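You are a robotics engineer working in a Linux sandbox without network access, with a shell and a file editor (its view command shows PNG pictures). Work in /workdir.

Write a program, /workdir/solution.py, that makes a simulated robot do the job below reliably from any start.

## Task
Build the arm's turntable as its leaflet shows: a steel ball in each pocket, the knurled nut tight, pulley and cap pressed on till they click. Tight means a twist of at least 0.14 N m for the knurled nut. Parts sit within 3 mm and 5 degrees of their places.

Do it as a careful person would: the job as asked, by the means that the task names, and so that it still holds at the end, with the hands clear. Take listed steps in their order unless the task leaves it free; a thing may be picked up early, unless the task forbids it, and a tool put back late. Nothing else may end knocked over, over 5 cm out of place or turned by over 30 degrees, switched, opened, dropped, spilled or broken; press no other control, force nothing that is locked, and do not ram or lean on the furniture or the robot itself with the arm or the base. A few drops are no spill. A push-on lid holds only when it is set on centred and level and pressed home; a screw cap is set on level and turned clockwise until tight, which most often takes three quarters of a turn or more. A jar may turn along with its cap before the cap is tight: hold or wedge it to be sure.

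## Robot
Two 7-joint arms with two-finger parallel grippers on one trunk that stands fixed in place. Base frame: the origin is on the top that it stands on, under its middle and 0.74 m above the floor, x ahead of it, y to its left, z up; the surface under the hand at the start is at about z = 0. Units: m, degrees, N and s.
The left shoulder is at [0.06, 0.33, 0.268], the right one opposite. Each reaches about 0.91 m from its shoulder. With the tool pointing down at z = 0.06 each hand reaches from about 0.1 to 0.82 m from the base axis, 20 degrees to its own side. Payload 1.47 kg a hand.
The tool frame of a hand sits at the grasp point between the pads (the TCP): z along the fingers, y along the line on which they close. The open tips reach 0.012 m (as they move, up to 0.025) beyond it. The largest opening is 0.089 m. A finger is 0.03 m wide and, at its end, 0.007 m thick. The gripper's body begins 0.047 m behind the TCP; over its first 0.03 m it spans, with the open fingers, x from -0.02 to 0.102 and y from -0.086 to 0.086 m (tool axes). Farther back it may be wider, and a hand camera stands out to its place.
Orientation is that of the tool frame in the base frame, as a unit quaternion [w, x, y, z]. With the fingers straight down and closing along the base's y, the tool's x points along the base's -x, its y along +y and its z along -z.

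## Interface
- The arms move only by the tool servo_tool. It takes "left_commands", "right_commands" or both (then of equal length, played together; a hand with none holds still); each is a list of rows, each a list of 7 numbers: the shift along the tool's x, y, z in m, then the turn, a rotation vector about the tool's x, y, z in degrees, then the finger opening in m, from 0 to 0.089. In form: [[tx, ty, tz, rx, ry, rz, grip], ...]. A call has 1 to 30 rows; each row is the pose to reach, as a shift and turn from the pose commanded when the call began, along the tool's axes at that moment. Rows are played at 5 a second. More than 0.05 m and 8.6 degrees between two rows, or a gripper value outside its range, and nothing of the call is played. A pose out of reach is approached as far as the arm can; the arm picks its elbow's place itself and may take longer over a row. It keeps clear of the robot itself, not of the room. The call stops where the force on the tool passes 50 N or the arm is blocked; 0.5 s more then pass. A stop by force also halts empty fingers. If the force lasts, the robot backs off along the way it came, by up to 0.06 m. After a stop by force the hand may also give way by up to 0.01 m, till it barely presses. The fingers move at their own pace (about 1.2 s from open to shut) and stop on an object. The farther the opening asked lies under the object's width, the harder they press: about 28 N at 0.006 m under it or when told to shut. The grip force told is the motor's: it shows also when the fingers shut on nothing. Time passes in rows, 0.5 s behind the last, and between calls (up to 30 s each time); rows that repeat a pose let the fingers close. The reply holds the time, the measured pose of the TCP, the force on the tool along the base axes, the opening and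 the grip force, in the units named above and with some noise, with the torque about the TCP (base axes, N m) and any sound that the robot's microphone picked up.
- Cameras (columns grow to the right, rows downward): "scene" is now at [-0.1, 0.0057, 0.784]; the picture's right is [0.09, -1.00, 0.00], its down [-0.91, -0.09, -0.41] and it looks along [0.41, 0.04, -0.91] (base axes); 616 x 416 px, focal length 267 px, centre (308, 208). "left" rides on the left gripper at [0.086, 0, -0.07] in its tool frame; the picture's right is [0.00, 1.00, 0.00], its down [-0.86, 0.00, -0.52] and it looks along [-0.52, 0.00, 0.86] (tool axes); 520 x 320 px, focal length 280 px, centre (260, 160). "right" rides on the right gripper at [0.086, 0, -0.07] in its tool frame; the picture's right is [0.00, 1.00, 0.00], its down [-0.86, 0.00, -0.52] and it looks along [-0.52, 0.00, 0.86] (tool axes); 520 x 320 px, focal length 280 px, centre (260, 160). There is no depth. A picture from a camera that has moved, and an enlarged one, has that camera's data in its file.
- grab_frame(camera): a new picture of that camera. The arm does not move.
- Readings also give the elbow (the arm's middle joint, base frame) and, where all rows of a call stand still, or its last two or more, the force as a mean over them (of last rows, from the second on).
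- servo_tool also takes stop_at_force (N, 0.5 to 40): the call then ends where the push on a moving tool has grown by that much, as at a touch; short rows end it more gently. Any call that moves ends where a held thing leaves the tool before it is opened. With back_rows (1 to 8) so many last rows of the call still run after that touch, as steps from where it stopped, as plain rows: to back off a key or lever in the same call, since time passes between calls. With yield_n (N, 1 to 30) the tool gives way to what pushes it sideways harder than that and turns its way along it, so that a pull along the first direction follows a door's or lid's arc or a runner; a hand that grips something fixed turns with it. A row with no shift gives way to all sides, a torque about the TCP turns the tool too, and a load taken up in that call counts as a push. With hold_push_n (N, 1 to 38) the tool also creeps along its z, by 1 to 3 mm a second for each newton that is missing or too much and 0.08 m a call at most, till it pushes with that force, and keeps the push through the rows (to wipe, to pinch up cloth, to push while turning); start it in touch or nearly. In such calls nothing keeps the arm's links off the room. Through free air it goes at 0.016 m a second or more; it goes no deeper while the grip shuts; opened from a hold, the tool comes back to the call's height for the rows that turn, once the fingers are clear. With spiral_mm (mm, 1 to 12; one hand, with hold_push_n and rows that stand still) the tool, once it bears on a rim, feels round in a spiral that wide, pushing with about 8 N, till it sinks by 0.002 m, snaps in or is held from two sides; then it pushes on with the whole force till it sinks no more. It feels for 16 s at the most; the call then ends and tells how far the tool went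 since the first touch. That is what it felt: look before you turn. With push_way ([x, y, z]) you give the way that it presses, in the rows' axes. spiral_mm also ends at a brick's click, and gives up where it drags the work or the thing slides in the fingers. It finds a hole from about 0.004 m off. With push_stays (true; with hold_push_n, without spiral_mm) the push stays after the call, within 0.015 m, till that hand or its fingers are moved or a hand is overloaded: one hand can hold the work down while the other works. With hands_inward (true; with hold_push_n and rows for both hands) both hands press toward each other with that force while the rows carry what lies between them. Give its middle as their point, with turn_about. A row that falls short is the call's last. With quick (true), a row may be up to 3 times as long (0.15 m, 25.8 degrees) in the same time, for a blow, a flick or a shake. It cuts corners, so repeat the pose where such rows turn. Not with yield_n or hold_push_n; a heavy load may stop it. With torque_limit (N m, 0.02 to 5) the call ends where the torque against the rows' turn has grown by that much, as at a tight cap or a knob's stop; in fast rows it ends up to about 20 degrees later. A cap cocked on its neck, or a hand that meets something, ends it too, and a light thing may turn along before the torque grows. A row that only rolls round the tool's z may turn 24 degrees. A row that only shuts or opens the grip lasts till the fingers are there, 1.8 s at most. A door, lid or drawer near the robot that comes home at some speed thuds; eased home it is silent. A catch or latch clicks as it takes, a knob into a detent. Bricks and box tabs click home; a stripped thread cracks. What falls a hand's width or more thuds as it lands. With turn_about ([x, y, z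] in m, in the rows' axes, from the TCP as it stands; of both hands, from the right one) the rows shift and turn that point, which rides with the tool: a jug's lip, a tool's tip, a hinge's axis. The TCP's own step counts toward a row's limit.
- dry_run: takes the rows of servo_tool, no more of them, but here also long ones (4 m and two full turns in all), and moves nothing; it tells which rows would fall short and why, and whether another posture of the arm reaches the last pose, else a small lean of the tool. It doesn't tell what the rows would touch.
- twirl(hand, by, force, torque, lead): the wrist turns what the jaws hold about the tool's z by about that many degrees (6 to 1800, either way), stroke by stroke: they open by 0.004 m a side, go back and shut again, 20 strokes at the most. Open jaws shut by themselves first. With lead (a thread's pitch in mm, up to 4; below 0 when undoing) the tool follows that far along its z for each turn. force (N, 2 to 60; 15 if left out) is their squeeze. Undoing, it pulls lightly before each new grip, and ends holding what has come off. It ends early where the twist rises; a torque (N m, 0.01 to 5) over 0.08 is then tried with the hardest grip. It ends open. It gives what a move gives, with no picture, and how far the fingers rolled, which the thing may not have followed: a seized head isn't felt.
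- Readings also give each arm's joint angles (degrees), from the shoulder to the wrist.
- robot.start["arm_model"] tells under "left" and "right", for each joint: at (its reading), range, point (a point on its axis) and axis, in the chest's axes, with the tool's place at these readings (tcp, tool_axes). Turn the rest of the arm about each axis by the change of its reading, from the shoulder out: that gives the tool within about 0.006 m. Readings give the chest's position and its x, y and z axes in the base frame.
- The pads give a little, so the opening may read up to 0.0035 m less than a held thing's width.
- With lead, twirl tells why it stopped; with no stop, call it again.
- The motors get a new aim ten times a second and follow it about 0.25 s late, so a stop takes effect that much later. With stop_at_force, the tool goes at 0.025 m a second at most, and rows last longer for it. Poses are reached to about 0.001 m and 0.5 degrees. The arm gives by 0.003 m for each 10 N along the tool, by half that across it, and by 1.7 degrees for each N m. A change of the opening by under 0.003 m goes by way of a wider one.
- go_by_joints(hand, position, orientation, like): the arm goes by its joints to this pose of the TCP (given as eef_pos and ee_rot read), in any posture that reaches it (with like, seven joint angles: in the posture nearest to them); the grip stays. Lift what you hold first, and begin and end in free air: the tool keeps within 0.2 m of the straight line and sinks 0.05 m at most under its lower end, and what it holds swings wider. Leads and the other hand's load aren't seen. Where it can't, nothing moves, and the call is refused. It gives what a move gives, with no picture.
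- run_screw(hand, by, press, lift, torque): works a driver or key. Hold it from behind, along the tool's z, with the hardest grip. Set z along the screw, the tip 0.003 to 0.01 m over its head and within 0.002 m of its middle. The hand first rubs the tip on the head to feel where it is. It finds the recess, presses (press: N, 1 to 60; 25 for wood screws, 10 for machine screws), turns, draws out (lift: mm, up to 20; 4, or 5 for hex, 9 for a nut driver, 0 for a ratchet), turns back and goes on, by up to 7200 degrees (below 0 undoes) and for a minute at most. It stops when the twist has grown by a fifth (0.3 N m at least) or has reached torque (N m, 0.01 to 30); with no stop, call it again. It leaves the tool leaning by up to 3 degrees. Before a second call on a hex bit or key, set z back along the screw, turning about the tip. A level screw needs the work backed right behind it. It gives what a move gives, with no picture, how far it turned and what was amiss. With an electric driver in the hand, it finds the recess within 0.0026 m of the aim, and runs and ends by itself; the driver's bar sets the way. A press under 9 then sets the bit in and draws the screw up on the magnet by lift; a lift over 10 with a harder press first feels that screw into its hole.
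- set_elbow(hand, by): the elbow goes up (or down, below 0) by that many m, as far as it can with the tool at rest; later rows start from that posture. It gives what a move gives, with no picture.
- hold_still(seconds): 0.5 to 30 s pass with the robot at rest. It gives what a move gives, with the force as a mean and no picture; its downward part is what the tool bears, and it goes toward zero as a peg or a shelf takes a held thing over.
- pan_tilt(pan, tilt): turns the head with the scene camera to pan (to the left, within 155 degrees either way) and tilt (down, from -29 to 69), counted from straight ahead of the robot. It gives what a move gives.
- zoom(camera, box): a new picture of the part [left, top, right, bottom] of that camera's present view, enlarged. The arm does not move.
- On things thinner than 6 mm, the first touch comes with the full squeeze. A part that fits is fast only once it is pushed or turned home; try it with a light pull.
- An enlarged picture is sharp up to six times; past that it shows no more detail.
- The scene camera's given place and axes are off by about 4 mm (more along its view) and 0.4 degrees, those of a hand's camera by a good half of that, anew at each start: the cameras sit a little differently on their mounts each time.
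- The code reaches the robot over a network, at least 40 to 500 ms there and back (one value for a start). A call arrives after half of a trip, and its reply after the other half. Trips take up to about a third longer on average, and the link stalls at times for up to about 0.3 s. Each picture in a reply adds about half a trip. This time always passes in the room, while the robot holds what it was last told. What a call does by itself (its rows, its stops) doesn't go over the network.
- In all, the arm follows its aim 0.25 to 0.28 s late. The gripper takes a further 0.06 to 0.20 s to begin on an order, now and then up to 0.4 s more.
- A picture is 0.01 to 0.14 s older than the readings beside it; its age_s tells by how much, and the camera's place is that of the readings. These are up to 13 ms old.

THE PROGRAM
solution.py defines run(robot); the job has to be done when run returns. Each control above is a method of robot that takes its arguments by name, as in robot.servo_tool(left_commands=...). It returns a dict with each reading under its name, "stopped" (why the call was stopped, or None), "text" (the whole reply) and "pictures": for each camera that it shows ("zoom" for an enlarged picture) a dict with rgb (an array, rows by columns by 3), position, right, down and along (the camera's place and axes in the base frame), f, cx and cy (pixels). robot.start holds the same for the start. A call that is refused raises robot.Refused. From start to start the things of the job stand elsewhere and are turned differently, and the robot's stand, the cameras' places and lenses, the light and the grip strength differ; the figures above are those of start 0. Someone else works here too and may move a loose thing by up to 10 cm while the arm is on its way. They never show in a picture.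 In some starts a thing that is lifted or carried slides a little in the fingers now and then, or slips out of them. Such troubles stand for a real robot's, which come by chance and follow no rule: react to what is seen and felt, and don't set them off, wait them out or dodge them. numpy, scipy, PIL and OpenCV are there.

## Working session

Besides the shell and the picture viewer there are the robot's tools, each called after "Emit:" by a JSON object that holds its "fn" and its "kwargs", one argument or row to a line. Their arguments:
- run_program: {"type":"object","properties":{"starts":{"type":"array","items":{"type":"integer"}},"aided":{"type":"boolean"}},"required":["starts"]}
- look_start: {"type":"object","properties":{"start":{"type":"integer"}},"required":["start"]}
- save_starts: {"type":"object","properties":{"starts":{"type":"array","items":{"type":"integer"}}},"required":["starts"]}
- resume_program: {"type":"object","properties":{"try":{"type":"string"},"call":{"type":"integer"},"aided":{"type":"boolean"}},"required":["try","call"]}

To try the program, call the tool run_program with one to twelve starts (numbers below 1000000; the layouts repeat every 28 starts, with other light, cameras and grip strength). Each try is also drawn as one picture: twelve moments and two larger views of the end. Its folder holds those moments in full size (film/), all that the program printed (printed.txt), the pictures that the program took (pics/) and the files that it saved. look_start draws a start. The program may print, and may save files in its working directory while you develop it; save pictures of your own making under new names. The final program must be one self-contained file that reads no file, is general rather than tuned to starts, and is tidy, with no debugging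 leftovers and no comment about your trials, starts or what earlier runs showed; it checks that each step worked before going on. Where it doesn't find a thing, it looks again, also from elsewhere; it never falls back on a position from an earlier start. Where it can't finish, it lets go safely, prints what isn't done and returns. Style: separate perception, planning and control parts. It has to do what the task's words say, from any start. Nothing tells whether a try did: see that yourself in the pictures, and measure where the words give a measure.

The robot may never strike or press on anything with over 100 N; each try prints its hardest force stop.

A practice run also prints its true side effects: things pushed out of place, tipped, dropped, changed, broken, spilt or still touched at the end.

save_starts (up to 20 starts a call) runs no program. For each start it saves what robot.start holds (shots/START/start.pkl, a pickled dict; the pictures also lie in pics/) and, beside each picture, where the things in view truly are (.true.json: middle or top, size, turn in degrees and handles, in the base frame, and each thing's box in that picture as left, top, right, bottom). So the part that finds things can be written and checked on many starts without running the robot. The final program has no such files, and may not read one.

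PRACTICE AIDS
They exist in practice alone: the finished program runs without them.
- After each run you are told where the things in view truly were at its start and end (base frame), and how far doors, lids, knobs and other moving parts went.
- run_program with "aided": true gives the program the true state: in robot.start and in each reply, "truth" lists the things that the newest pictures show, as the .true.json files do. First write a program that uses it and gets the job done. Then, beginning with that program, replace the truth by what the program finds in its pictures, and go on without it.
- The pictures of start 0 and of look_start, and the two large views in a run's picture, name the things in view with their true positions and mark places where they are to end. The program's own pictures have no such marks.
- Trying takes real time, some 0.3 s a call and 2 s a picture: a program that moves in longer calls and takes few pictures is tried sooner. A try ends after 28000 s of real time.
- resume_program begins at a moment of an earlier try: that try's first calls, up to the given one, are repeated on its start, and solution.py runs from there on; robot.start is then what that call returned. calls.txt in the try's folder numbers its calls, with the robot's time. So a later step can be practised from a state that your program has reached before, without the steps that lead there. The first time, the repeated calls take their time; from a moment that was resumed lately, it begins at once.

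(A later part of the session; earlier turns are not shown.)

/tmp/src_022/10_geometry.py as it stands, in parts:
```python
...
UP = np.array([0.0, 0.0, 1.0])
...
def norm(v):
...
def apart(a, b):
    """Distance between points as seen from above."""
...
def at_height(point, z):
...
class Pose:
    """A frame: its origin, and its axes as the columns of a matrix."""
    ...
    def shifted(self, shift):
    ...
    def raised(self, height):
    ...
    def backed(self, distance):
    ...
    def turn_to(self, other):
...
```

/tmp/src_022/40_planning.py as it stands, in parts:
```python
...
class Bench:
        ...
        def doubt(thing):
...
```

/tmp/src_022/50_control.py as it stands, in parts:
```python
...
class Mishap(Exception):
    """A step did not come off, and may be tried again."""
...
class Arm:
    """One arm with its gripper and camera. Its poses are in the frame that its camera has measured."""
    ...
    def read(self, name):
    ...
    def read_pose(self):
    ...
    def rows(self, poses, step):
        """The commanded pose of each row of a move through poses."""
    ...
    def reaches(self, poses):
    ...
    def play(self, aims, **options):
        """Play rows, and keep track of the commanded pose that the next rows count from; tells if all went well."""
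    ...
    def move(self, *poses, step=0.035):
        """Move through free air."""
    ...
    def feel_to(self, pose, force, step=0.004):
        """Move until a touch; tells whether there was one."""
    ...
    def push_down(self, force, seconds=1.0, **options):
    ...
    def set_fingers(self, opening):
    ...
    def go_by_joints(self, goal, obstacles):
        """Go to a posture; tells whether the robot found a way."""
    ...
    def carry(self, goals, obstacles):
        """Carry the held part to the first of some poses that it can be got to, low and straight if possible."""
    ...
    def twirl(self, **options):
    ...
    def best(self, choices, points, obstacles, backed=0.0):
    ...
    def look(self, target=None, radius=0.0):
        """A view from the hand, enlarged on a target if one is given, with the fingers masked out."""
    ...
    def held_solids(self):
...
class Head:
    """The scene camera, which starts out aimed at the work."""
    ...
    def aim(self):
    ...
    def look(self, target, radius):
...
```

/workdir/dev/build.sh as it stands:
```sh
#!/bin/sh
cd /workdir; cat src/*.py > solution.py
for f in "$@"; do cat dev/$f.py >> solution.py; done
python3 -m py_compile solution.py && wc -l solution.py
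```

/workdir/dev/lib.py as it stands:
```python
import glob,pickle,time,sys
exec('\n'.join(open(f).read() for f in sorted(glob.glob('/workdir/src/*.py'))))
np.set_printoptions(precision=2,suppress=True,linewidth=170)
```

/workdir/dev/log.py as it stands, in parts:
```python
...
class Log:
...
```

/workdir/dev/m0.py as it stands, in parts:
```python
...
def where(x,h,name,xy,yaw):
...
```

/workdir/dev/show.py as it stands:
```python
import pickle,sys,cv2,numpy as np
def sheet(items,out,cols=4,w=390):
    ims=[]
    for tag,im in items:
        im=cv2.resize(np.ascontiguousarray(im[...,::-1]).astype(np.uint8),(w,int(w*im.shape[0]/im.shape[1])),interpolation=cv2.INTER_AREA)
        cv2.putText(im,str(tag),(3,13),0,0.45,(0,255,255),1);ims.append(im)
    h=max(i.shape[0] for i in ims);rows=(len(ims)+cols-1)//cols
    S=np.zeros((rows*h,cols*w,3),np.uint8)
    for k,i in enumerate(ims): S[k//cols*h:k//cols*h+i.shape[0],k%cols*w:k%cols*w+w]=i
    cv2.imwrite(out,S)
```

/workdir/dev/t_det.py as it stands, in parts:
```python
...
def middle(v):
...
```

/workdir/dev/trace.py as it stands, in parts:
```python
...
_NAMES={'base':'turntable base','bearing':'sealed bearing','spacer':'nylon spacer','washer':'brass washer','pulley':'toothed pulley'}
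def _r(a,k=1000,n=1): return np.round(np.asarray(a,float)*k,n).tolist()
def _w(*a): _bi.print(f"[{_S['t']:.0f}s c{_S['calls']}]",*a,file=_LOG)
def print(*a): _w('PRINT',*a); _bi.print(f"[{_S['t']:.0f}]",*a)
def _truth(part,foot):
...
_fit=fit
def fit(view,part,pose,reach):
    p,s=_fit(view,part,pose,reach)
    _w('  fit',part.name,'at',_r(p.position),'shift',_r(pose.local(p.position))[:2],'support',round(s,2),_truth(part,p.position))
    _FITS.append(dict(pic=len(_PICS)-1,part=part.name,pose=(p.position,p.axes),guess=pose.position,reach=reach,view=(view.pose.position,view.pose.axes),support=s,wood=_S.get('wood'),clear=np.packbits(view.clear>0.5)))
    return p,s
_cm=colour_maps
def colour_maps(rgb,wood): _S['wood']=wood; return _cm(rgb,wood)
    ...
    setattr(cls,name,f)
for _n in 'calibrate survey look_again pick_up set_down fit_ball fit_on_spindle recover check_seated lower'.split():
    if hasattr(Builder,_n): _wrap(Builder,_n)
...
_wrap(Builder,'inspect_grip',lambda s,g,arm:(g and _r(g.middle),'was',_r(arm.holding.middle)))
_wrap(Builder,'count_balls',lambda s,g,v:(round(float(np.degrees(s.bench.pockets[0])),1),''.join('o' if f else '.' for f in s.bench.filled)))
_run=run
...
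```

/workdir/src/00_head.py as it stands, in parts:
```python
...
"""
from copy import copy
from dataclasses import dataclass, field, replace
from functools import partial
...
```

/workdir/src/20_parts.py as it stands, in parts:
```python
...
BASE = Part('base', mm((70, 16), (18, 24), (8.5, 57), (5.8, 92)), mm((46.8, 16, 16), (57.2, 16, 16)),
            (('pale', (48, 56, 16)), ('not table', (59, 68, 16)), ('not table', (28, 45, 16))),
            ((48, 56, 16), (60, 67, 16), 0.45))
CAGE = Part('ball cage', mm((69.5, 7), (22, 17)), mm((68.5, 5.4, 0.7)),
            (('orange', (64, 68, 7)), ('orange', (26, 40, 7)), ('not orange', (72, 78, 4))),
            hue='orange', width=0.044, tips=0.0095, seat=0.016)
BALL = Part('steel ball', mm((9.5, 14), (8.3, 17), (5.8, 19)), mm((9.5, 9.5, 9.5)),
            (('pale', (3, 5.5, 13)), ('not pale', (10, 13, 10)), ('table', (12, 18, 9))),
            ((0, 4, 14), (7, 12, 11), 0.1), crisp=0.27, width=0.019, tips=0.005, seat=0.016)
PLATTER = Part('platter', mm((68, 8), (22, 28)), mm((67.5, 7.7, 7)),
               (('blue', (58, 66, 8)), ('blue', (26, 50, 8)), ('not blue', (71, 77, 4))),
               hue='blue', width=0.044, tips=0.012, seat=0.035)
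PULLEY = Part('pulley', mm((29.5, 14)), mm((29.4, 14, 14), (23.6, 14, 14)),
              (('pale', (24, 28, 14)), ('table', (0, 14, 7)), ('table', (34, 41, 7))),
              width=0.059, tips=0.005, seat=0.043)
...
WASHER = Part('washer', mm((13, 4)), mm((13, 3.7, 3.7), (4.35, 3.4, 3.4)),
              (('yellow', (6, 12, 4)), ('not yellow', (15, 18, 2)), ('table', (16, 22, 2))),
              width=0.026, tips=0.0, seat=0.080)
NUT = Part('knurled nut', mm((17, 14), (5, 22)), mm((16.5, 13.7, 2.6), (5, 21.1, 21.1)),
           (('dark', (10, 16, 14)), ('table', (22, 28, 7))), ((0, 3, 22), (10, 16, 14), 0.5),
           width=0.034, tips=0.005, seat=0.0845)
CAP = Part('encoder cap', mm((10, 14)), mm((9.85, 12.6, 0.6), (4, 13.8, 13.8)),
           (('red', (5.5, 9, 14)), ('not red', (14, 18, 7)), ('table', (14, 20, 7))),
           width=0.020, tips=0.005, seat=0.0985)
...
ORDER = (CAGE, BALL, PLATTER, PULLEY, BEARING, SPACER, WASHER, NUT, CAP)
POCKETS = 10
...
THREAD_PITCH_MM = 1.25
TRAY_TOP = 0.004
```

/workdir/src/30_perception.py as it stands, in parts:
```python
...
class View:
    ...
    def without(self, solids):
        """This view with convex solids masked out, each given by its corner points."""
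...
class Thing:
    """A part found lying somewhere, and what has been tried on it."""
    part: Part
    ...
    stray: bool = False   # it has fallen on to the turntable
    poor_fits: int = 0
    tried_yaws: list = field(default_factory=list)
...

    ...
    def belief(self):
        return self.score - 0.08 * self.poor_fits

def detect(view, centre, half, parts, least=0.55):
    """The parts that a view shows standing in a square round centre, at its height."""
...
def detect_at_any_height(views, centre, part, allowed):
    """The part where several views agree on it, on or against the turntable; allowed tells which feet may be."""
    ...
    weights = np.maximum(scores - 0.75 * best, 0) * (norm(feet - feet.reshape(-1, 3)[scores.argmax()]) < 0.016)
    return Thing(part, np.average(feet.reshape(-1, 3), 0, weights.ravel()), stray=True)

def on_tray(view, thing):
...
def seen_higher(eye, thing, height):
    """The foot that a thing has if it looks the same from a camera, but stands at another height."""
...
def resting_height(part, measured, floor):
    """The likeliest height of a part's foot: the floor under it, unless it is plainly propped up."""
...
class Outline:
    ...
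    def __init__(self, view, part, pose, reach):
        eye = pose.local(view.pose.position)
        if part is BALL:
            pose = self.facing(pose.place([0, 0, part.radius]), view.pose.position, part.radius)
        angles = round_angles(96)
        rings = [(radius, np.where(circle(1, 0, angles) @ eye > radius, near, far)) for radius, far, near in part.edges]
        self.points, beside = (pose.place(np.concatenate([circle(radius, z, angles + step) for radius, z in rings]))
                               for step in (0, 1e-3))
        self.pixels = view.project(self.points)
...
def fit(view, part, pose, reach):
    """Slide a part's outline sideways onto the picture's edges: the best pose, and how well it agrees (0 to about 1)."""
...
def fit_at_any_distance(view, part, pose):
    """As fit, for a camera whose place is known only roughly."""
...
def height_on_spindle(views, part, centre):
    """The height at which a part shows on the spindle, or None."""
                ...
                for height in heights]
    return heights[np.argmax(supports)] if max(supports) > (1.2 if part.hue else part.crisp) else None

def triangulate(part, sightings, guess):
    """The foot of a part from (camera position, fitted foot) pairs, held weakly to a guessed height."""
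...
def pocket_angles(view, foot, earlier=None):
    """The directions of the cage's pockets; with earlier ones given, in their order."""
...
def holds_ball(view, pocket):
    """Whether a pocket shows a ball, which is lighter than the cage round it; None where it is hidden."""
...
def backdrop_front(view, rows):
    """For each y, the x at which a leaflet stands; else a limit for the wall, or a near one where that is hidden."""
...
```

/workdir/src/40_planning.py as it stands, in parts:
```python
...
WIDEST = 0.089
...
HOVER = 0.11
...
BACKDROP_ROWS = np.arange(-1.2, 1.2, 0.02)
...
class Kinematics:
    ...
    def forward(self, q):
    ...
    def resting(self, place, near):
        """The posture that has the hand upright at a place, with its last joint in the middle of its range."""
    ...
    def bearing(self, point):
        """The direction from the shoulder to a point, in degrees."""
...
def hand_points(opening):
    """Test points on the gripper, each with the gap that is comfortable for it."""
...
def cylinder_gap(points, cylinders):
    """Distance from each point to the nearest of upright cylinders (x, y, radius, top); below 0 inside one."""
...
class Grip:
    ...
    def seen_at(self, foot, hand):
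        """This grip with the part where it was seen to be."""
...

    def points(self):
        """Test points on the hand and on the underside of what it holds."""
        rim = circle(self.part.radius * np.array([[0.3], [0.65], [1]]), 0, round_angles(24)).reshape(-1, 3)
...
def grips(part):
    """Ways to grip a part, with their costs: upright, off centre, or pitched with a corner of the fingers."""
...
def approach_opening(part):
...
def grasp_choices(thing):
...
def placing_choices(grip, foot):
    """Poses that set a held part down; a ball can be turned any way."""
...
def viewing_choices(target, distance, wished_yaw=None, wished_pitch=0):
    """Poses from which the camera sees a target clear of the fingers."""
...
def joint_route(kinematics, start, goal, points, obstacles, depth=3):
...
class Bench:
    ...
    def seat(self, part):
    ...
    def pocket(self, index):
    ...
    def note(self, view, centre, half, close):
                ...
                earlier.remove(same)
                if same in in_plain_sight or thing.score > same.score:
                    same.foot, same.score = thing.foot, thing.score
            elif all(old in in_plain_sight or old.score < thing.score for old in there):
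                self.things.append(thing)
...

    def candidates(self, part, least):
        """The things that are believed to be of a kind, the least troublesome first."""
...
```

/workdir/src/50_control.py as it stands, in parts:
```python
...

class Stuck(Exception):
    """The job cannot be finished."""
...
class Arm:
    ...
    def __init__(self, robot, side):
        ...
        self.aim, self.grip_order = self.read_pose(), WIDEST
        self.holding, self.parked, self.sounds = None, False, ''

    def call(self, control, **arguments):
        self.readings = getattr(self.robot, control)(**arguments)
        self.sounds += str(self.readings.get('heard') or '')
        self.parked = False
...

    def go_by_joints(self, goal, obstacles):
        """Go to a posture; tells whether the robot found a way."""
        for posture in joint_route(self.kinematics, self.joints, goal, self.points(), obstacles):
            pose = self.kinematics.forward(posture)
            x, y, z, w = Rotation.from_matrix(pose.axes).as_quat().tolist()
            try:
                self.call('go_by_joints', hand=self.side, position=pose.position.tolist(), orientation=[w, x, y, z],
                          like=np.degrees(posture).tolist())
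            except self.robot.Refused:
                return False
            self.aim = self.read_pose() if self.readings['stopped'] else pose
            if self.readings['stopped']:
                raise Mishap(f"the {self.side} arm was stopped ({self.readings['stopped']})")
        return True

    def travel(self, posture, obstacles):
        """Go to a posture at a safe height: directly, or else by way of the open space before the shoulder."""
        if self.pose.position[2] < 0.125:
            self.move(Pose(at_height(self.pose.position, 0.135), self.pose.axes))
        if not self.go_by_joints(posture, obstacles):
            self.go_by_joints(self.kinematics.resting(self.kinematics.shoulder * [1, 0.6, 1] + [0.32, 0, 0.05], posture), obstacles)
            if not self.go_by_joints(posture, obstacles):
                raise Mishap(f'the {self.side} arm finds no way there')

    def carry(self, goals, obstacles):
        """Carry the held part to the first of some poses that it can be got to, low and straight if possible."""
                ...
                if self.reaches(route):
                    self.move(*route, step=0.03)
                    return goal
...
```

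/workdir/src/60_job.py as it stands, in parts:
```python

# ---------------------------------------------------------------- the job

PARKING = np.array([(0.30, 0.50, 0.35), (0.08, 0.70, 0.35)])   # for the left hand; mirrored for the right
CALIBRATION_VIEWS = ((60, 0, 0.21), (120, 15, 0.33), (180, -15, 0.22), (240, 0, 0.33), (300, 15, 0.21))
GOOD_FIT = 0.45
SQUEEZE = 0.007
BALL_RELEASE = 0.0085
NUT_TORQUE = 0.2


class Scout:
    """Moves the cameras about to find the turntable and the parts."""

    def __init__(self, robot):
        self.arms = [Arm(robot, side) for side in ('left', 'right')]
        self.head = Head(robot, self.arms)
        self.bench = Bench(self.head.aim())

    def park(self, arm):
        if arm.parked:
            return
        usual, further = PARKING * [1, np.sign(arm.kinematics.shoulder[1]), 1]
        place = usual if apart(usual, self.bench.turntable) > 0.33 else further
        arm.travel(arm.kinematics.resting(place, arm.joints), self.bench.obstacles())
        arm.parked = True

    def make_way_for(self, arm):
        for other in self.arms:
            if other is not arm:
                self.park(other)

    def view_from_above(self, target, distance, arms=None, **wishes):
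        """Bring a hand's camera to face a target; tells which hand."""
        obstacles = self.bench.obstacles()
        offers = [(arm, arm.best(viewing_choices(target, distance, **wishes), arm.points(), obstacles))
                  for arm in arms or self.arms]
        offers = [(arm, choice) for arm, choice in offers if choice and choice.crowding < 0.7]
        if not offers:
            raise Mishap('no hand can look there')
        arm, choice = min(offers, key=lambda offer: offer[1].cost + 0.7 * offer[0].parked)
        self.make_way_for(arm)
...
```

```bash
cd /workdir; cat > dev/ed.py <<'EOF'
def sub(path,a,b,n=1):
    s=open(path).read(); assert s.count(a)>=1,(path,a); assert n!=1 or s.count(a)==1,(path,a,s.count(a)); open(path,'w').write(s.replace(a,b))
def between(path,a,b,new):
    s=open(path).read(); i=s.index(a); j=s.index(b,i) if b else len(s); open(path,'w').write(s[:i]+new+s[j:])
H,G,P,V,N,C,J=['/workdir/src/'+f for f in ('00_head.py','10_geometry.py','20_parts.py','30_perception.py','40_planning.py','50_control.py','60_job.py')]
EOF
python3 - <<'EOF'
import sys; sys.path.insert(0,'dev')
from ed import *
sub(N,'''                if same in in_plain_sight or thing.score > same.score:
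                    same.foot, same.score = thing.foot, thing.score
''','''                same.foot = thing.foot if close or thing.score > same.score else same.foot
                same.score = thing.score if same in in_plain_sight else max(same.score, thing.score)
''')
sub(N,'''        if part is BALL:
            pockets = self.pocket(np.arange(POCKETS))
            built = np.vstack([built, np.column_stack([pockets[:, :2], np.tile([0.009, 0.036], (POCKETS, 1))])])
        hollow = part in (CAGE, PLATTER, PULLEY)
        return cylinder_gap(feet + part.height / 2 * UP, built[built[:, 2] > 0.06] if hollow else built) > 0
''','''        if part in (CAGE, PLATTER, PULLEY):
            built = built[built[:, 2] > 0.06]
        if part is BALL:
            built = np.array([*built, *((*self.pocket(index)[:2], 0.009, 0.04) for index in range(POCKETS))])
        highest = self.seat(CAGE)[2] + CAGE.height + 0.004 if part is BALL else self.top() + 0.01
        return (cylinder_gap(feet + part.height / 2 * UP, built) > 0) & (feet[..., 2] < highest)
''')
sub(V,'''    return Thing(part, np.average(feet.reshape(-1, 3), 0, weights.ravel()), stray=True)''','''    return Thing(part, np.average(feet.reshape(-1, 3), 0, weights.ravel()))''')
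# control
sub(C,'''        self.holding, self.parked, self.sounds = None, False, ''

    def call(self, control, **arguments):
        self.readings = getattr(self.robot, control)(**arguments)
''','''        self.holding, self.parked, self.calibrated, self.sounds = None, False, False, ''

    def call(self, control, **arguments):
        try:
            self.readings = getattr(self.robot, control)(**arguments)
        except self.robot.Refused as refusal:
            raise Refusal(f'the {self.side} arm refused: {refusal}') from refusal
''')
sub(C,'''class Stuck(Exception):''','''class Refusal(Mishap):
    """The robot would not make a move."""


class Stuck(Exception):''')
between(C,'    def go_by_joints(self','    def carry(self','''    def go_by_joints(self, goal, obstacles):
        for posture in joint_route(self.kinematics, self.joints, goal, self.points(), obstacles):
            pose = self.kinematics.forward(posture)
            x, y, z, w = Rotation.from_matrix(pose.axes).as_quat().tolist()
            self.call('go_by_joints', hand=self.side, position=pose.position.tolist(), orientation=[w, x, y, z],
                      like=np.degrees(posture).tolist())
            self.aim = self.read_pose() if self.readings['stopped'] else pose
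            if self.readings['stopped']:
                raise Mishap(f"the {self.side} arm was stopped ({self.readings['stopped']})")

    def travel(self, posture, obstacles):
        """Go to a posture at a safe height: directly, or else by way of the open space before the shoulder."""
        if self.pose.position[2] < 0.125:
            self.move(Pose(at_height(self.pose.position, 0.135), self.pose.axes))
        try:
            self.go_by_joints(posture, obstacles)
        except Refusal:
            open_space = self.kinematics.shoulder * [1, 0.6, 1] + [0.32, 0, 0.05]
            self.go_by_joints(self.kinematics.resting(open_space, posture), obstacles)
            self.go_by_joints(posture, obstacles)

''')
sub(C,'''                    self.move(*route, step=0.03)''','''                    self.move(*route, step=0.02)''')
open(J,'w').write('''

# ---------------------------------------------------------------- the job

PARKING = np.array([(0.30, 0.50, 0.35), (0.08, 0.70, 0.35)])   # for the left hand; mirrored for the right
CALIBRATION_VIEWS = ((60, 0, 0.21), (120, 15, 0.33), (180, -15, 0.22), (240, 0, 0.33), (300, 15, 0.21))
SQUEEZE = 0.007
BALL_RELEASE = 0.0085
NUT_TORQUE = 0.2
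CLICKING = (PULLEY, CAP)


class Scout:
    """Moves the cameras about to find the turntable and the parts."""

    def __init__(self, robot):
        self.arms = [Arm(robot, side) for side in ('left', 'right')]
        self.head = Head(robot, self.arms)
        self.bench = Bench(self.head.aim())

    def park(self, arm):
        if arm.parked:
            return
        usual, further = PARKING * [1, np.sign(arm.kinematics.shoulder[1]), 1]
        place = usual if apart(usual, self.bench.turntable) > 0.33 else further
        arm.travel(arm.kinematics.resting(place, arm.joints), self.bench.obstacles())
        arm.parked = True

    def make_way_for(self, arm):
        for other in self.arms:
            if other is not arm:
                self.park(other)

    def view_from_above(self, target, distance, arms=None, **wishes):
        """Bring a hand's camera to face a target; tells which hand."""
        obstacles = self.bench.obstacles()
        offers = [(arm, arm.best(viewing_choices(target, distance, **wishes), arm.points(), obstacles))
                  for arm in arms or self.arms]
        offers = [(arm, choice) for arm, choice in offers if choice and choice.crowding < 0.7]
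        if not offers:
            raise Mishap('no hand can look there')
        arm, choice = min(offers, key=lambda offer: offer[1].cost + offer[0].reluctance())
        self.make_way_for(arm)
        arm.travel(choice.posture, obstacles)
        return arm

    def get_bearings(self):
        """Find the base and the backdrop, true up the cameras on the base, and take stock of the parts."""
        bench = self.bench
        self.make_way_for(None)
        bench.front = backdrop_front(self.head.look(bench.turntable, 0.6), BACKDROP_ROWS)
        seen = detect(self.head.look(bench.turntable, 0.28), bench.turntable, 0.3, [BASE])
        if seen:
            bench.turntable = seen[0].foot
        else:
            self.sweep_for_turntable()
        bench.mounted.append(BASE)
        for arm in sorted(self.arms, key=lambda arm: apart(arm.kinematics.shoulder, bench.turntable)):
            self.calibrate(arm)
        if seen and apart(seen[0].foot, bench.turntable) < 0.02:
            self.head.frame_error = seen[0].foot - bench.turntable
        self.survey()

    def sweep_for_turntable(self):
        bench, part = self.bench, self.bench.landmark()
        for place in sorted(bench.cells(0.18), key=lambda place: apart(place, bench.turntable)):
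            with suppress(Mishap):
                arm = self.view_from_above(place, 0.4, [arm for arm in self.arms if arm.holding])
                seen = detect(arm.look().without(arm.held_solids()), place + part.seat * UP, 0.2, [part])
                if seen:
                    bench.turntable = at_height(seen[0].foot, 0)
                    return
        raise Stuck('the turntable is nowhere to be seen')

    def sight_turntable(self, arm):
        """A view of the turntable and the foot that it shows; Mishap, with its new place noted, if it has moved."""
        bench, part = self.bench, self.bench.landmark()
        view, guess = arm.look(bench.seat(part), 0.08).without(arm.held_solids()), Pose(bench.seat(part))
        pose, support = fit(view, part, guess, 0.005) if arm.calibrated else fit_at_any_distance(view, part, guess)
        if support > part.crisp:
            return view, pose.position - part.seat * UP
        seen = detect(arm.look().without(arm.held_solids()), bench.seat(part), 0.14, [part])
        if seen:
            bench.turntable = at_height(seen[0].foot, 0)
        else:
            self.sweep_for_turntable()
        raise Mishap('the turntable was not where it had been')

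    def calibrate(self, arm):
        """Measure how the camera sits on the hand, and the base's place, from views all round the base."""
        bench = self.bench
        for offset in (0, 20, -20):
            sightings = []
            for turn, pitch, distance in CALIBRATION_VIEWS:
                yaw = arm.kinematics.bearing(bench.turntable) + turn + offset
                with suppress(Mishap):
                    self.view_from_above(bench.turntable, distance, [arm], wished_yaw=yaw, wished_pitch=pitch)
                    sightings.append(self.sight_turntable(arm))
            if len(sightings) < 4:
                continue
            error, foot, misfit = calibrate(*zip(*sightings))
            if misfit < 0.6:
                if not any(other.calibrated for other in self.arms) or apart(foot, bench.turntable) > 0.004:
                    bench.turntable = at_height(foot, 0)
                arm.camera_error, arm.frame_error, arm.calibrated = error, foot - bench.turntable, True
                return

    def survey(self):
        """Look over the work area with the scene camera, piece by piece."""
        self.make_way_for(None)
        for x, y in product((0.17, 0.47), (-0.3, 0.0, 0.3)):
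            centre = np.array([x, self.bench.turntable[1] + y, 0.0])
            self.bench.note(self.head.look(centre, 0.19), centre, 0.16, close=False)

    def look_round(self, place, yaw=None):
        """Look at the table round a place with a hand's camera."""
        place = at_height(place, 0)
        try:
            arm = self.view_from_above(place, 0.33, wished_yaw=yaw, wished_pitch=-15)
        except Mishap:
            self.bench.looks.append(2 * (apart(self.bench.cells(), place) < 0.1))
        else:
            self.bench.note(arm.look(place, 0.16), place, 0.15, close=True)

    def views_of_turntable(self, pitch):
        """Views of the turntable from three sides by one hand, one at a time."""
        arms = self.arms
        for turn in (180, 60, 300):
            yaw = turn + min(arms, key=lambda arm: apart(arm.kinematics.shoulder, self.bench.turntable)
                             ).kinematics.bearing(self.bench.turntable)
            arms = [self.view_from_above(self.bench.turntable + 0.04 * UP, 0.22, arms, wished_yaw=yaw, wished_pitch=pitch)]
            yield arms[0].look(self.bench.turntable + 0.04 * UP, 0.1)

    def search_turntable(self, part):
        """Look for a part that has fallen on to the turntable."""
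        bench = self.bench
        bench.things = [thing for thing in bench.things if not thing.stray]
        views = list(self.views_of_turntable(0))
        if part is BALL:
            for view in views:
                self.count_balls(view)
        height = None if part is BALL else height_on_spindle(views, part, bench.turntable)
        if height is not None:
            bench.things.append(Thing(part, at_height(bench.turntable, height), stray=True))
            return
        thing = detect_at_any_height(views, bench.turntable, part, partial(bench.can_stray_to, part))
        if thing:
            foot = at_height(thing.foot, bench.ledge(thing))
            bench.things.append(Thing(part, foot, stray=foot[2] > 0))

    def count_balls(self, view):
        """Take in which pockets hold a ball; tells which ones the view shows."""
        bench = self.bench
        bench.pockets = pocket_angles(view, bench.turntable, bench.pockets)
        verdicts = [holds_ball(view, bench.pocket(index)) for index in range(POCKETS)]
        shown = np.array([verdict is not None for verdict in verdicts])
        bench.filled = np.where(shown, np.array(verdicts, bool), bench.filled)
        return shown

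    def searches(self, part):
        """Ever wider looks for a part: where it was lost, on the turntable, from the head, then all over the table."""
        bench = self.bench
        for yaw in (None, 90, 270):
            while lost := [thing for thing in bench.lost if thing.part is part]:
                bench.lost.remove(lost[-1])
                if apart(lost[-1].foot, bench.turntable) < 0.09:
                    yield partial(self.search_turntable, part)
                yield partial(self.look_round, lost[-1].foot, yaw)
            if any(thing.part is part for thing in bench.taken):
                yield partial(self.search_turntable, part)
            yield self.survey
            for thing in bench.candidates(part, 0.0)[:3]:
                yield partial(self.look_round, thing.foot, yaw)
            for _ in range(10):
                yield partial(self.look_round, bench.least_seen(), yaw)

    def find(self, part):
        """A thing of that kind, with more doubt allowed the longer the search goes on; None if none is needed."""
        for count, search in enumerate(self.searches(part)):
            if part is BALL and self.bench.filled.all():
                return None
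            if candidates := self.bench.candidates(part, 0.9 - 0.01 * count):
                return candidates[0]
            with suppress(Mishap):
                search()
        raise Stuck(f'no {part.name} is to be seen')


class Builder(Scout):
    """Fetches the parts and fits them."""

    def plan_grasp(self, arm, thing):
        points = hand_points(approach_opening(thing.part))
        return arm.best(grasp_choices(thing), points, self.bench.obstacles(but=thing), backed=HOVER)

    def plan_placing(self, arm, grip, foot):
        points = hand_points(grip.part.width + 0.006)
        return arm.best(placing_choices(grip, foot), points, self.bench.obstacles(turntable=grip.part is BALL))

    def best_arm(self, thing):
        """The arm that can best take a thing, and if possible also fit it."""
        costs = {}
        for arm in self.arms:
            if grasp := self.plan_grasp(arm, thing):
                placing = self.plan_placing(arm, grasp.grip, self.bench.turntable + 0.1 * UP)
                costs[arm] = grasp.cost + (placing.cost if placing else 8) + arm.reluctance() + 2 * thing.tried_arms.count(arm)
        if not costs:
            thing.poor_fits += 1
            raise Mishap('it lies out of reach')
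        return min(costs, key=costs.get)

    def sight(self, thing, view, reach, least):
        """The camera's place, and the foot of a thing as it shows from there."""
        pose, support = fit(view, thing.part, Pose(thing.foot), reach)
        if support < least:
            thing.poor_fits += 2
            self.bench.lost.append(thing)
            raise Mishap('its outline does not show where it should')
        thing.foot = pose.position
        return view.pose.position, pose.position

    def approach(self, arm, thing):
        """Bring the open fingers close over a thing, looking twice on the way; tells the grasp."""
        bench, part, expected = self.bench, thing.part, min(thing.score, 0.85) - 0.05
        choice = self.plan_grasp(arm, thing)
        try:
            arm.travel(choice.posture, bench.obstacles())
        except Refusal:
            thing.tried_yaws.append(choice.yaw)
            raise
        arm.set_fingers(approach_opening(part))
        if thing.stray:
            arm.move(choice.pose.backed(0.04))
            return choice
        view = arm.look(thing.foot, part.radius + 0.05)
        bench.note(view, thing.foot, 0.065, close=True)
        if thing not in bench.things or thing.score < expected:
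            bench.lost.append(thing)
            raise Mishap('it was not where it had been seen')
        floor = TRAY_TOP if on_tray(view, thing) else 0.0
        sightings = [self.sight(thing, view, 0.003, 0)]
        for _ in range(3):
            choice = self.plan_grasp(arm, thing)
            if choice is None or choice.crowding > 1.3:
                raise Mishap('the fingers have no room round it')
            if arm.pose.turn_to(choice.pose) > 3:
                arm.travel(choice.posture, bench.obstacles())
            arm.move(choice.pose.backed(0.04))
            planned = thing.foot
            sightings.append(self.sight(thing, arm.look(thing.foot, part.radius + 0.012), 0.007, part.crisp))
            height = resting_height(part, triangulate(part, sightings, thing.foot)[2], floor)
            thing.foot = seen_higher(sightings[-1][0], thing, height)
            if norm(thing.foot - planned) < 0.0025:
                break
        return replace(choice, pose=choice.grip.hand(thing.foot, choice.yaw))

    def grasp(self, arm, thing):
        """Close the fingers on a thing; tells the yaw of the hand."""
        part = thing.part
        self.make_way_for(arm)
        thing.tried_arms.append(arm)
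        choice = self.approach(arm, thing)
        thing.tried_yaws.append(choice.yaw)
        goal = choice.pose.raised(-0.0015 if part is WASHER else 0)
        if not arm.reaches([goal]):
            raise Mishap('the hand cannot come down on it that way')
        arm.feel_to(goal, 3)
        met = norm(arm.pose.position - choice.pose.position) > (0.006 if thing.stray else 0.003)
        if not met:
            arm.set_fingers(part.width - SQUEEZE)
        if met or not arm.grips(part):
            if thing.stray:
                self.bench.things.remove(thing)
                self.bench.lost.append(thing)
            raise Mishap('the fingers met something on the way down' if met else 'the fingers did not close on it')
        grip = choice.grip.seen_at(thing.foot, arm.pose)
        arm.holding = replace(grip, middle=grip.middle * [1, 0, 1])
        self.bench.things.remove(thing)
        self.bench.taken.append(thing)
        if part is not BALL:
            arm.holding = self.inspect_grip(arm) or arm.holding
        return choice.yaw

    def inspect_grip(self, arm):
        """The grip as the hand's camera shows it, or None if the part does not show as it should."""
        part, held = arm.holding.part, arm.holding.held(arm.pose)
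        view = arm.look(held.place(part.height / 2 * UP), part.radius + 0.006)
        pose, support = fit(view, part, arm.holding.held(arm.pose), 0.005)
        return arm.holding.seen_at(pose.position, arm.pose) if support > part.crisp else None

    def check_hold(self, arm):
        if not arm.grips(arm.holding.part):
            raise Mishap('it slipped out of the fingers')

    def lift(self, arm):
        """Lift the held part clear of the other parts; tells whether it came freely."""
        foot = arm.holding.held(arm.pose).position
        near = apart(foot, self.bench.turntable) < arm.holding.part.radius + 0.01
        rise = (self.bench.top() + 0.02 if near else max(foot[2] + 0.015, 0.035)) - foot[2]
        return rise < 0.002 or not arm.feel_to(arm.pose.raised(rise), 12)

    def release(self, arm, rise):
        arm.set_fingers(arm.holding.part.width + 0.007)
        arm.holding = None
        arm.move(arm.pose.raised(rise), step=0.02)

    def set_down(self, arm):
        """Put the held part on the table, where an upright hand can take it to the turntable."""
        bench, part = self.bench, arm.holding.part
        shoulder = min((other.kinematics.shoulder for other in self.arms), key=lambda point: apart(point, bench.turntable))
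        bare, vacated = bench.free_spots(self.head.look(bench.turntable, 0.4), part)
        bare.sort(key=lambda spot: apart(spot, arm.pose.position) + 3 * max(0, abs(apart(spot, shoulder) - 0.4) - 0.15))
        for spot in bare[:40:4] + vacated[::-1]:
            choice = self.plan_placing(arm, arm.holding, spot)
            if choice and choice.crowding < (1.1 if part is WASHER else 0.6):
                arm.carry([choice.pose.raised(0.035)], bench.obstacles())
                arm.feel_to(choice.pose.raised(-0.004), 3)
                self.check_hold(arm)
                bench.things.append(Thing(part, spot))
                self.release(arm, 0.05)
                return
        raise Stuck(f'there is no room to set the {part.name} down')

    def follow_turntable(self, arm):
        """Look at the turntable and take in how far it has crept."""
        view, foot = self.sight_turntable(arm)
        exact = self.bench.landmark() is BASE or apart(foot, self.bench.turntable) > 0.0012
        self.bench.turntable = at_height(foot if exact else (foot + self.bench.turntable) / 2, 0)
        return view

    def plan_pocket(self, arm):
        """The empty pocket that the held ball is best put in, and the pose for that."""
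        offers = [(index, self.plan_placing(arm, arm.holding, self.bench.pocket(index) + BALL_RELEASE * UP))
                  for index in np.flatnonzero(~self.bench.filled)]
        offers = [(index, choice) for index, choice in offers if choice and choice.crowding < 1]
        if not offers:
            raise Mishap('the hand reaches no empty pocket')
        return min(offers, key=lambda offer: offer[1].cost)

    def fit_ball(self, arm):
        bench = self.bench
        for _ in range(3):
            index, choice = self.plan_pocket(arm)
            arm.carry([choice.pose.raised(0.05)], bench.obstacles())
            self.check_hold(arm)
            self.count_balls(self.follow_turntable(arm))
            goal = choice.grip.hand(bench.pocket(index) + BALL_RELEASE * UP, choice.yaw)
            if not bench.filled[index] and norm(goal.position - choice.pose.position) < 0.008:
                break
        else:
            raise Mishap('no empty pocket was found')
        arm.move(goal.raised(0.02))
        if arm.feel_to(goal, 3) and norm(arm.pose.position - goal.position) > 0.003:
            raise Mishap('the hand met something over the pocket')
        self.check_hold(arm)
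        self.release(arm, 0.085)
        bench.filled[index] = True

    def check_balls(self):
        """Look until every pocket has been seen to hold a ball."""
        seen = np.zeros(POCKETS, bool)
        for view in self.views_of_turntable(-15):
            seen |= self.count_balls(view)
            if seen.all():
                break
        if not self.bench.filled.all():
            raise Mishap('a pocket is still empty')
        self.bench.mounted.append(BALL)

    def bring_over_spindle(self, arm):
        """Hold the part just over the spindle; tells the yaw of the hand."""
        bench, part = self.bench, arm.holding.part
        choice = self.plan_placing(arm, arm.holding, bench.seat(part))
        if choice is None or choice.crowding > 1:
            raise Mishap('this hand cannot fit it')
        if part is NUT and norm(arm.holding.middle[:2]) + abs(arm.holding.pitch) > 0.0025:
            raise Mishap('it has to be gripped afresh, upright and centred')
        clear = (bench.top() + 0.014) * UP
        over = arm.holding.hand(bench.turntable + clear, choice.yaw)
        aside = 0.14 * over.axes[:, 1] * np.sign((arm.pose.position - over.position) @ over.axes[:, 1])
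        lookouts = [over.shifted(shift) for shift in (aside, -aside, aside + 0.08 * UP, -aside + 0.08 * UP)]
        arm.carry(lookouts if part in (CAGE, PLATTER) else [over], bench.obstacles())
        self.check_hold(arm)
        self.follow_turntable(arm)
        arm.move(arm.holding.hand(bench.turntable + clear, choice.yaw), step=0.02)
        grip = self.inspect_grip(arm)
        if grip is None or norm(grip.middle - arm.holding.middle) > 0.0012:
            raise Mishap('it slid in the fingers')
        return choice.yaw

    def clicked(self):
        return any('snap' in arm.sounds for arm in self.arms)

    def lower(self, arm, yaw, height, force):
        """Lower the held part on the spindle towards a height, feeling for the way in if it catches."""
        for _ in range(4):
            hand = arm.holding.hand(self.bench.turntable + (height - 0.002) * UP, yaw)
            if arm.pose.position[2] - hand.position[2] > 0.001 and not self.clicked():
                arm.feel_to(hand, force)
            self.check_hold(arm)
            if arm.holding.held(arm.pose).position[2] < height + 0.003 or self.clicked():
                return
            arm.push_down(force, spiral_mm=2)
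        raise Mishap('it does not go down on the spindle')

    def press_home(self, arm):
        for force in (24, 32, 40):
            if not self.clicked():
                arm.feel_to(arm.pose.raised(-0.025), force)
        if not self.clicked():
            raise Mishap('it did not click')

    def screw_on(self, arm):
        """Turn the nut down the thread until the twist says that it is tight."""
        for _ in range(6):
            report = arm.twirl(by=720, lead=THREAD_PITCH_MM, torque=NUT_TORQUE)
            if 'nothing' in report:
                raise Mishap('the fingers lost it while turning')
            if 'twist' in report:
                return
        raise Mishap('it does not get tight')

    def seat_part(self, arm, yaw):
        """Bring the held part home on the spindle, let go, and see that it sits in its place."""
        bench, part = self.bench, arm.holding.part
        if part is NUT:
            self.lower(arm, yaw, BASE.height - 0.002, 4)
            self.screw_on(arm)
        else:
            self.lower(arm, yaw, part.seat, 8)
        if part in CLICKING:
            self.press_home(arm)
        self.release(arm, max(0.05, 0.125 - part.seat))
        view = arm.look(bench.seat(part) + part.height / 2 * UP, part.radius + 0.012)
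        pose, support = fit(view, part, Pose(bench.seat(part)), 0.004)
        if support < part.crisp or apart(pose.position, bench.turntable) > 0.0025:
            bench.lost.append(Thing(part, bench.turntable))
            raise Mishap('it does not sit in its place')
        bench.mounted.append(part)
        if part is CAGE:
            self.count_balls(view)

    def fetch_and_fit(self, part):
        thing = self.find(part)
        if thing is None:
            self.check_balls()
            return
        arm = self.best_arm(thing)
        yaw = self.grasp(arm, thing)
        if thing.stray and part is not BALL:
            if apart(thing.foot, self.bench.turntable) > 0.001:
                raise Mishap('it has to be laid flat and gripped afresh')
            self.seat_part(arm, yaw)
        elif not self.lift(arm):
            raise Mishap('it did not come up with the hand')
        elif part is BALL:
            self.fit_ball(arm)
        else:
            self.seat_part(arm, self.bring_over_spindle(arm))

    def clear_hands(self):
        """After a mishap: hands empty and clear, and whatever they held accounted for."""
        for arm in self.arms:
            if arm.parked:
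                continue
            if arm.holding and arm.grips(arm.holding.part) and not self.clicked() and self.lift(arm):
                self.set_down(arm)
                continue
            if arm.holding:
                self.bench.lost.append(Thing(arm.holding.part, arm.pose.position))
                arm.holding = None
            arm.set_fingers(arm.opening + 0.007)
            if arm.pose.position[2] < 0.15:
                arm.move(arm.pose.backed(0.05))

    def mount(self, part):
        """Fit all there is of a part, trying again after mishaps."""
        for arm in self.arms:
            arm.sounds = ''
        mishaps = 0
        while part not in self.bench.mounted:
            try:
                if mishaps:
                    self.clear_hands()
                self.fetch_and_fit(part)
                mishaps = 0
            except Mishap as mishap:
                print(f'{part.name}: {mishap}')
                mishaps += 1
                if mishaps > 12:
                    raise Stuck(f'the {part.name} could not be fitted') from mishap

    def withdraw(self):
        """Let go safely and take the hands away, as far as that can be done."""
        for step in (self.clear_hands, self.clear_hands, partial(self.make_way_for, None)):
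            with suppress(Mishap, Stuck):
                step()


def run(robot):
    builder = Builder(robot)
    try:
        builder.get_bearings()
        for part in ORDER:
            builder.mount(part)
    except (Stuck, Mishap, robot.Refused) as trouble:
        missing = ', '.join(part.name for part in ORDER if part not in builder.bench.mounted)
        print(f'Not done: {missing} ({trouble}).')
    else:
        print('The turntable is built.')
    builder.withdraw()
''')
sub(H,'from copy import copy\n','from contextlib import suppress\nfrom copy import copy\n')
sub(C,'''    def points(self):
        return self.holding''','''    def reluctance(self):
        """The cost of using this arm rather than the other."""
        return 0.7 * self.parked + 6 * (not self.calibrated)

    def points(self):
        return self.holding''')
EOF
python3 --version; cat src/00_head.py
```

```text
Python 3.13.15
"""Build the turntable of the leaflet: cage, ten balls, platter, pulley, bearing, spacer, washer, nut, cap.

Sections: geometry, the parts, perception, planning, control, the job. Lengths are in metres.
"""
from contextlib import suppress
from copy import copy
from dataclasses import dataclass, field, replace
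from functools import partial
from heapq import heappop, heappush
from itertools import product

import cv2
import numpy as np
from scipy import ndimage
from scipy.optimize import least_squares
from scipy.spatial.transform import Rotation
```

```bash
cd /workdir; python3 - <<'EOF'
import sys; sys.path.insert(0,'dev')
from ed import *
between(J,'    def views_of_turntable(self','    def count_balls(self','''    def views_of_turntable(self, pitch):
        """Views of the turntable from three sides by one hand, one at a time."""
        middle = self.bench.turntable + 0.04 * UP
        arm = min(self.arms, key=lambda arm: apart(arm.kinematics.shoulder, middle) + 0.2 * arm.reluctance())
        for turn in (180, 60, 300):
            with suppress(Mishap):
                self.view_from_above(middle, 0.22, [arm], wished_yaw=arm.kinematics.bearing(middle) + turn, wished_pitch=pitch)
                yield arm.look(middle, 0.1)

    def search_turntable(self, part):
        """Look for a part that has fallen on to the turntable."""
        bench = self.bench
        tried = [yaw for thing in bench.things if thing.stray for yaw in thing.tried_yaws]
        bench.things = [thing for thing in bench.things if not thing.stray]
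        views = list(self.views_of_turntable(0))
        if len(views) < 2:
            return
        if part is BALL:
            for view in views:
                self.count_balls(view)
        elif (height := height_on_spindle(views, part, bench.turntable)) is not None:
            bench.things.append(Thing(part, at_height(bench.turntable, height), stray=True, tried_yaws=tried))
            return
        if thing := detect_at_any_height(views, bench.turntable, part, partial(bench.can_stray_to, part)):
            foot = at_height(thing.foot, bench.ledge(thing))
            bench.things.append(Thing(part, foot, stray=foot[2] > 0, tried_yaws=tried))

''')
between(J,'    def searches(self','class Builder','''    def search(self, part):
        """Look ever wider for a part, pausing between looks: where it was lost, from the head, then all over."""
        bench = self.bench
        yield
        for yaw in (None, 90, 270):
            while lost := [thing for thing in bench.lost if thing.part is part]:
                bench.lost.remove(lost[-1])
                if apart(lost[-1].foot, bench.turntable) < 0.09:
                    yield self.search_turntable(part)
                yield self.look_round(lost[-1].foot, yaw)
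            if any(thing.part is part for thing in bench.taken):
                yield self.search_turntable(part)
            yield self.survey()
            for thing in bench.candidates(part, 0.0)[:3]:
                yield self.look_round(thing.foot, yaw)
            for _ in range(10):
                yield self.look_round(bench.least_seen(), yaw)

    def find(self, part):
        """A thing of that kind, with more doubt allowed the longer the search goes on; None if no more is needed."""
        for looks, _ in enumerate(self.search(part)):
            if part is BALL and self.bench.filled.all():
                return None
            if candidates := self.bench.candidates(part, 0.9 - 0.01 * looks):
                return candidates[0]
        raise Stuck(f'no {part.name} is to be seen')


''')
sub(J,'''            if choice is None or choice.crowding > 1.3:
                raise Mishap('the fingers have no room round it')
''','''            if choice is None or choice.crowding > 1.1 + 0.2 * len(thing.tried_arms):
                raise Mishap('the fingers have no room round it')
''')
sub(J,'''            if thing.stray:
                self.bench.things.remove(thing)
                self.bench.lost.append(thing)
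''','''            if thing.stray:
                self.bench.doubt(thing)
''')
sub(J,'''            thing.poor_fits += 2
            self.bench.lost.append(thing)
''','''            self.bench.doubt(thing)
''')
sub(J,'''            thing.poor_fits += 1
            raise Mishap('it lies''','''            self.bench.doubt(thing)
            raise Mishap('it lies''')
sub(N,'''    def candidates(self''','''    def doubt(self, thing):
        """Put a thing at the back of the queue, and remember to look at it again."""
        thing.doubts += 1
        self.lost.append(thing)

    def candidates(self''')
sub(V,'    poor_fits: int = 0','    doubts: int = 0')
sub(V,'self.score - 0.08 * self.poor_fits','self.score - 0.12 * self.doubts')
sub(V,'(1.2 if part.hue else part.crisp)','part.crisp * (2 if part.hue else 1)')
sub(J,'''        near = apart(foot, self.bench.turntable) < arm.holding.part.radius + 0.01
        rise = (self.bench.top() + 0.02 if near else max(foot[2] + 0.015, 0.035)) - foot[2]
''','''        near = apart(foot, self.bench.turntable) < arm.holding.part.radius + BASE.radius and foot[2] > 0.01
        rise = (self.bench.top() + 0.015 + 0.3 * arm.holding.part.radius if near else 0.035) - foot[2]
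''')
sub(J,'''                arm.carry([choice.pose.raised(0.035)], bench.obstacles())''','''                arm.carry([choice.pose.raised(0.03 + 0.4 * part.radius)], bench.obstacles())''')
between(J,'    def fetch_and_fit(self','    def clear_hands(self','''    def fetch_and_fit(self, part):
        thing = self.find(part)
        if thing is None:
            self.check_balls()
        elif thing.stray:
            self.put_right(thing)
        else:
            arm = self.best_arm(thing)
            self.grasp(arm, thing)
            if not self.lift(arm):
                raise Mishap('it did not come up with the hand')
            if part is BALL:
                self.fit_ball(arm)
            else:
                self.seat_part(arm, self.bring_over_spindle(arm))

    def put_right(self, stray):
        """Deal with a part that has fallen on to the turntable: bring it home if it is on the spindle, else lay it down."""
        bench, part = self.bench, stray.part
        on_spindle = apart(stray.foot, bench.turntable) < 0.0005
        fast = part is not NUT and (part not in CLICKING or self.clicked())
        if on_spindle and fast and stray.foot[2] < part.seat + 0.001 and part is not CAGE:
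            bench.things.remove(stray)
            bench.mounted.append(part)
            return
        arm = self.best_arm(stray)
        yaw = self.grasp(arm, stray)
        if on_spindle:
            self.seat_part(arm, yaw)
        else:
            self.clear_hands()

''')
s=open('dev/trace.py').read()
s=s.replace("'calibrate survey look_again pick_up set_down fit_ball fit_on_spindle recover check_seated lower'","'calibrate survey look_round search_turntable grasp set_down fit_ball bring_over_spindle clear_hands put_right seat_part check_balls'")
s=s.replace("def fit(view,part,pose,reach):\n    p,s=_fit(view,part,pose,reach)\n","def fit(view,part,pose,reach):\n    p,s=_fit(view,part,pose,reach)\n    if _S.get('quiet'): return p,s\n")
s=s.replace("_cm=colour_maps","""def _quiet(name,show):
    g=globals()[name]
    def f(*a):
        _S['quiet']=1
        try: r=g(*a)
        finally: _S['quiet']=0
        show(r,*a); return r
    globals()[name]=f
def _mark(views,**k):
    for p,v in zip(_PICS[-len(views):],views): p.update(view=(v.pose.position,v.pose.axes),wood=_S.get('wood'),clear=np.packbits(v.clear>0.5),**k)
_quiet('fit_at_any_distance',lambda r,v,P,p:(_w('  fit*',_r(r[0].position),round(r[1],2)),_mark([v])))
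_quiet('height_on_spindle',lambda r,V,P,c:_w('  on spindle',r,_truth(P,c)))
_quiet('detect_at_any_height',lambda r,V,c,P,al:(_mark(V,axis=c,stray=P.name),_w('  stray',r and _r(r.foot),_truth(P,r.foot if r else c))))
_cm=colour_maps""")
s=s.replace("''.join('o' if f else '.' for f in s.bench.filled)","''.join(('?' if not k else 'o' if f else '.') for f,k in zip(s.bench.filled,g))")
open('dev/trace.py','w').write(s)
EOF
cat > dev/drop.py <<'EOF'


# ======== dev: inject drops near the turntable to practise recovery
_D=dict(done={},rng=None,bench=None)
_binit=Bench.__init__
def _bi2(s,m): _binit(s,m); _D['bench']=s; _D['rng']=np.random.default_rng(int(abs(m[0]*1e6+m[1]*1e7))+SEED)
Bench.__init__=_bi2
SEED=0
_move=Arm.move
def _mv(s,*poses,step=0.035):
    b,rng=_D['bench'],_D['rng']
    if s.holding and _D['done'].get(s.holding.part.name,0)<(2 if s.holding.part is BALL else 1):
        P=s.holding.part; aims=s.rows(poses,step); d=np.array([apart(s.holding.held(a).position,b.turntable) for a in aims])
        if d[-1]<(0.07 if P is BALL else 0.01) and len(aims)>4 and d[0]>0.08 and (P is not BALL or rng.random()<0.3):
            want=rng.uniform(0,0.075+(0.03 if P is BALL else 0)); k=int(np.argmax(d<=max(want,d[-1]+1e-6)))
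            _D['done'][P.name]=_D['done'].get(P.name,0)+1
            s.play(aims[:max(k-3,1)]); rest=(aims+aims[-1:]*6)[max(k-3,1):][:6]
            s.grip_order=min(P.width+0.012,WIDEST); s.play(rest); s.look(b.turntable+0.04*UP,0.3)
            T=[t for t in _S['truth'] if t['name']==_NAMES.get(P.name,P.name)]
            _w('DROP',P.name,round(want*1000),[(_r(np.array(t['centre'])-b.turntable,n=0),t['tilt']) for t in T if P is not BALL or abs(apart(t['centre'],b.turntable)-0.052)>0.003 and apart(t['centre'],b.turntable)<0.2])
            raise Mishap('DROP')
    _move(s,*poses,step=step)
Arm.move=_mv
EOF
dev/build.sh trace; python3 - <<'EOF'
import sys,time; sys.path.insert(0,'dev')
from log import *
L=Log('022_start1')
for i in (3,6,9):
    v=L.view(i); t=time.time(); p,s=fit_at_any_distance(v,BASE,Pose(np.array([.336,.039,0]))); print(p.position*1000,s,time.time()-t)
EOF
```

```text
1807 solution.py
[335.55  39.58  -5.67] 1.246468464533488 0.17000102996826172
[335.29  38.3   -5.98] 1.3057108720143635 0.14949870109558105
[334.81  37.43  -4.94] 1.2174523671468098 0.14840173721313477
```

Emit:
{"fn": "run_program", "kwargs": {
  "starts": [1,2,4,5,7,9,11,28],
  "aided": true
}}

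```text
start 1: the simulator could not run this start; take another

start 2: the simulator could not run this start; take another

start 4: the simulator could not run this start; take another

start 5: the simulator could not run this start; take another

start 7: the simulator could not run this start; take another

start 9: the simulator could not run this start; take another

start 11: the simulator could not run this start; take another

start 28: the simulator could not run this start; take another
```

```bash
cd /workdir; ls runs | tail -12; for d in runs/023*; do echo $d; ls $d; tail -n2 $d/trace.txt 2>/dev/null | cut -c1-200; done; df -h /workdir | tail -1; free -m
```

```text
022_start1
022_start10
022_start11
022_start3
023_start1
023_start11
023_start2
023_start28
023_start4
023_start5
023_start7
023_start9
runs/023_start1
pics
printed.txt
solution.py
trace.txt
[437s c216]   count_balls (-15.6, '.ooooo.ooo')
[437s c216]   count_balls (-15.7, '.ooooo.ooo')
runs/023_start11
pics
printed.txt
solution.py
trace.txt
[428s c202]   fit steel ball at [218.3, -507.9, 0.0] shift [0.2, -0.1] support 1.13 err[0.3, -0.9, 0.0] z0.0 tilt0
[428s c202]   triangulate [218.1, -507.7, 0.5] err[0.1, -0.7, 0.5] z0.0 tilt0
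runs/023_start2
pics
printed.txt
solution.py
trace.txt
[448s c211] look_round  
[457s c212]   go_by r 0  [215.4, -247.8, 239.7] [15.0, -15.0] F [0.1, -0.6, -0.3] o 25.6 0.0 
runs/023_start28
pics
printed.txt
solution.py
trace.txt
[410s c229]   servo l 2  [181.9, 59.4, 72.6] [150.0, -0.0] F [-0.5, 0.7, 0.2] o 18.7 22.4 
[412s c230]   servo l 5 {'stop_at_force': 3} [181.3, 57.9, 53.7] [150.0, -0.0] F [0.1, 0.3, -0.6] o 18.7 22.5 
runs/023_start4
pics
printed.txt
solution.py
trace.txt
[438s c224]   servo r 9 {'stop_at_force': 12} [473.9, -316.4, 62.9] [45.0, 0.0] F [0.2, 0.4, -1.1] o 18.5 22.6 
[438s c224] fit_ball right
runs/023_start5
pics
printed.txt
solution.py
trace.txt
[463s c211] fit_ball right
[472s c213]   servo r 23  [233.7, -71.7, 104.0] [105.0, 12.0] F [-0.4, -0.3, -0.4] o 18.7 16.8 
runs/023_start7
pics
printed.txt
solution.py
trace.txt
[418s c247]   pic 61 {'camera': 'left', 'box': [0, 16, 343, 227]}
[418s c247]   fit ball cage at [304.8, -22.7, 16.0] shift [-0.8, 0.8] support 1.3 err[-1.2, 1.3, 0.0] z0.016 tilt0
runs/023_start9
pics
printed.txt
solution.py
trace.txt
[403s c213] grasp right steel ball
[403s c213]   plan_grasp ('right', [323.4, -21.4, 33.0], (300, 0, [0.0, 0.0, 20.8], 0.3, 0.18))
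/dev/vda        252G  2.2G   79G   3% /
               total        used        free      shared  buff/cache   available
Mem:            3987         323        3702          13         171        3663
Swap:              0           0           0
```

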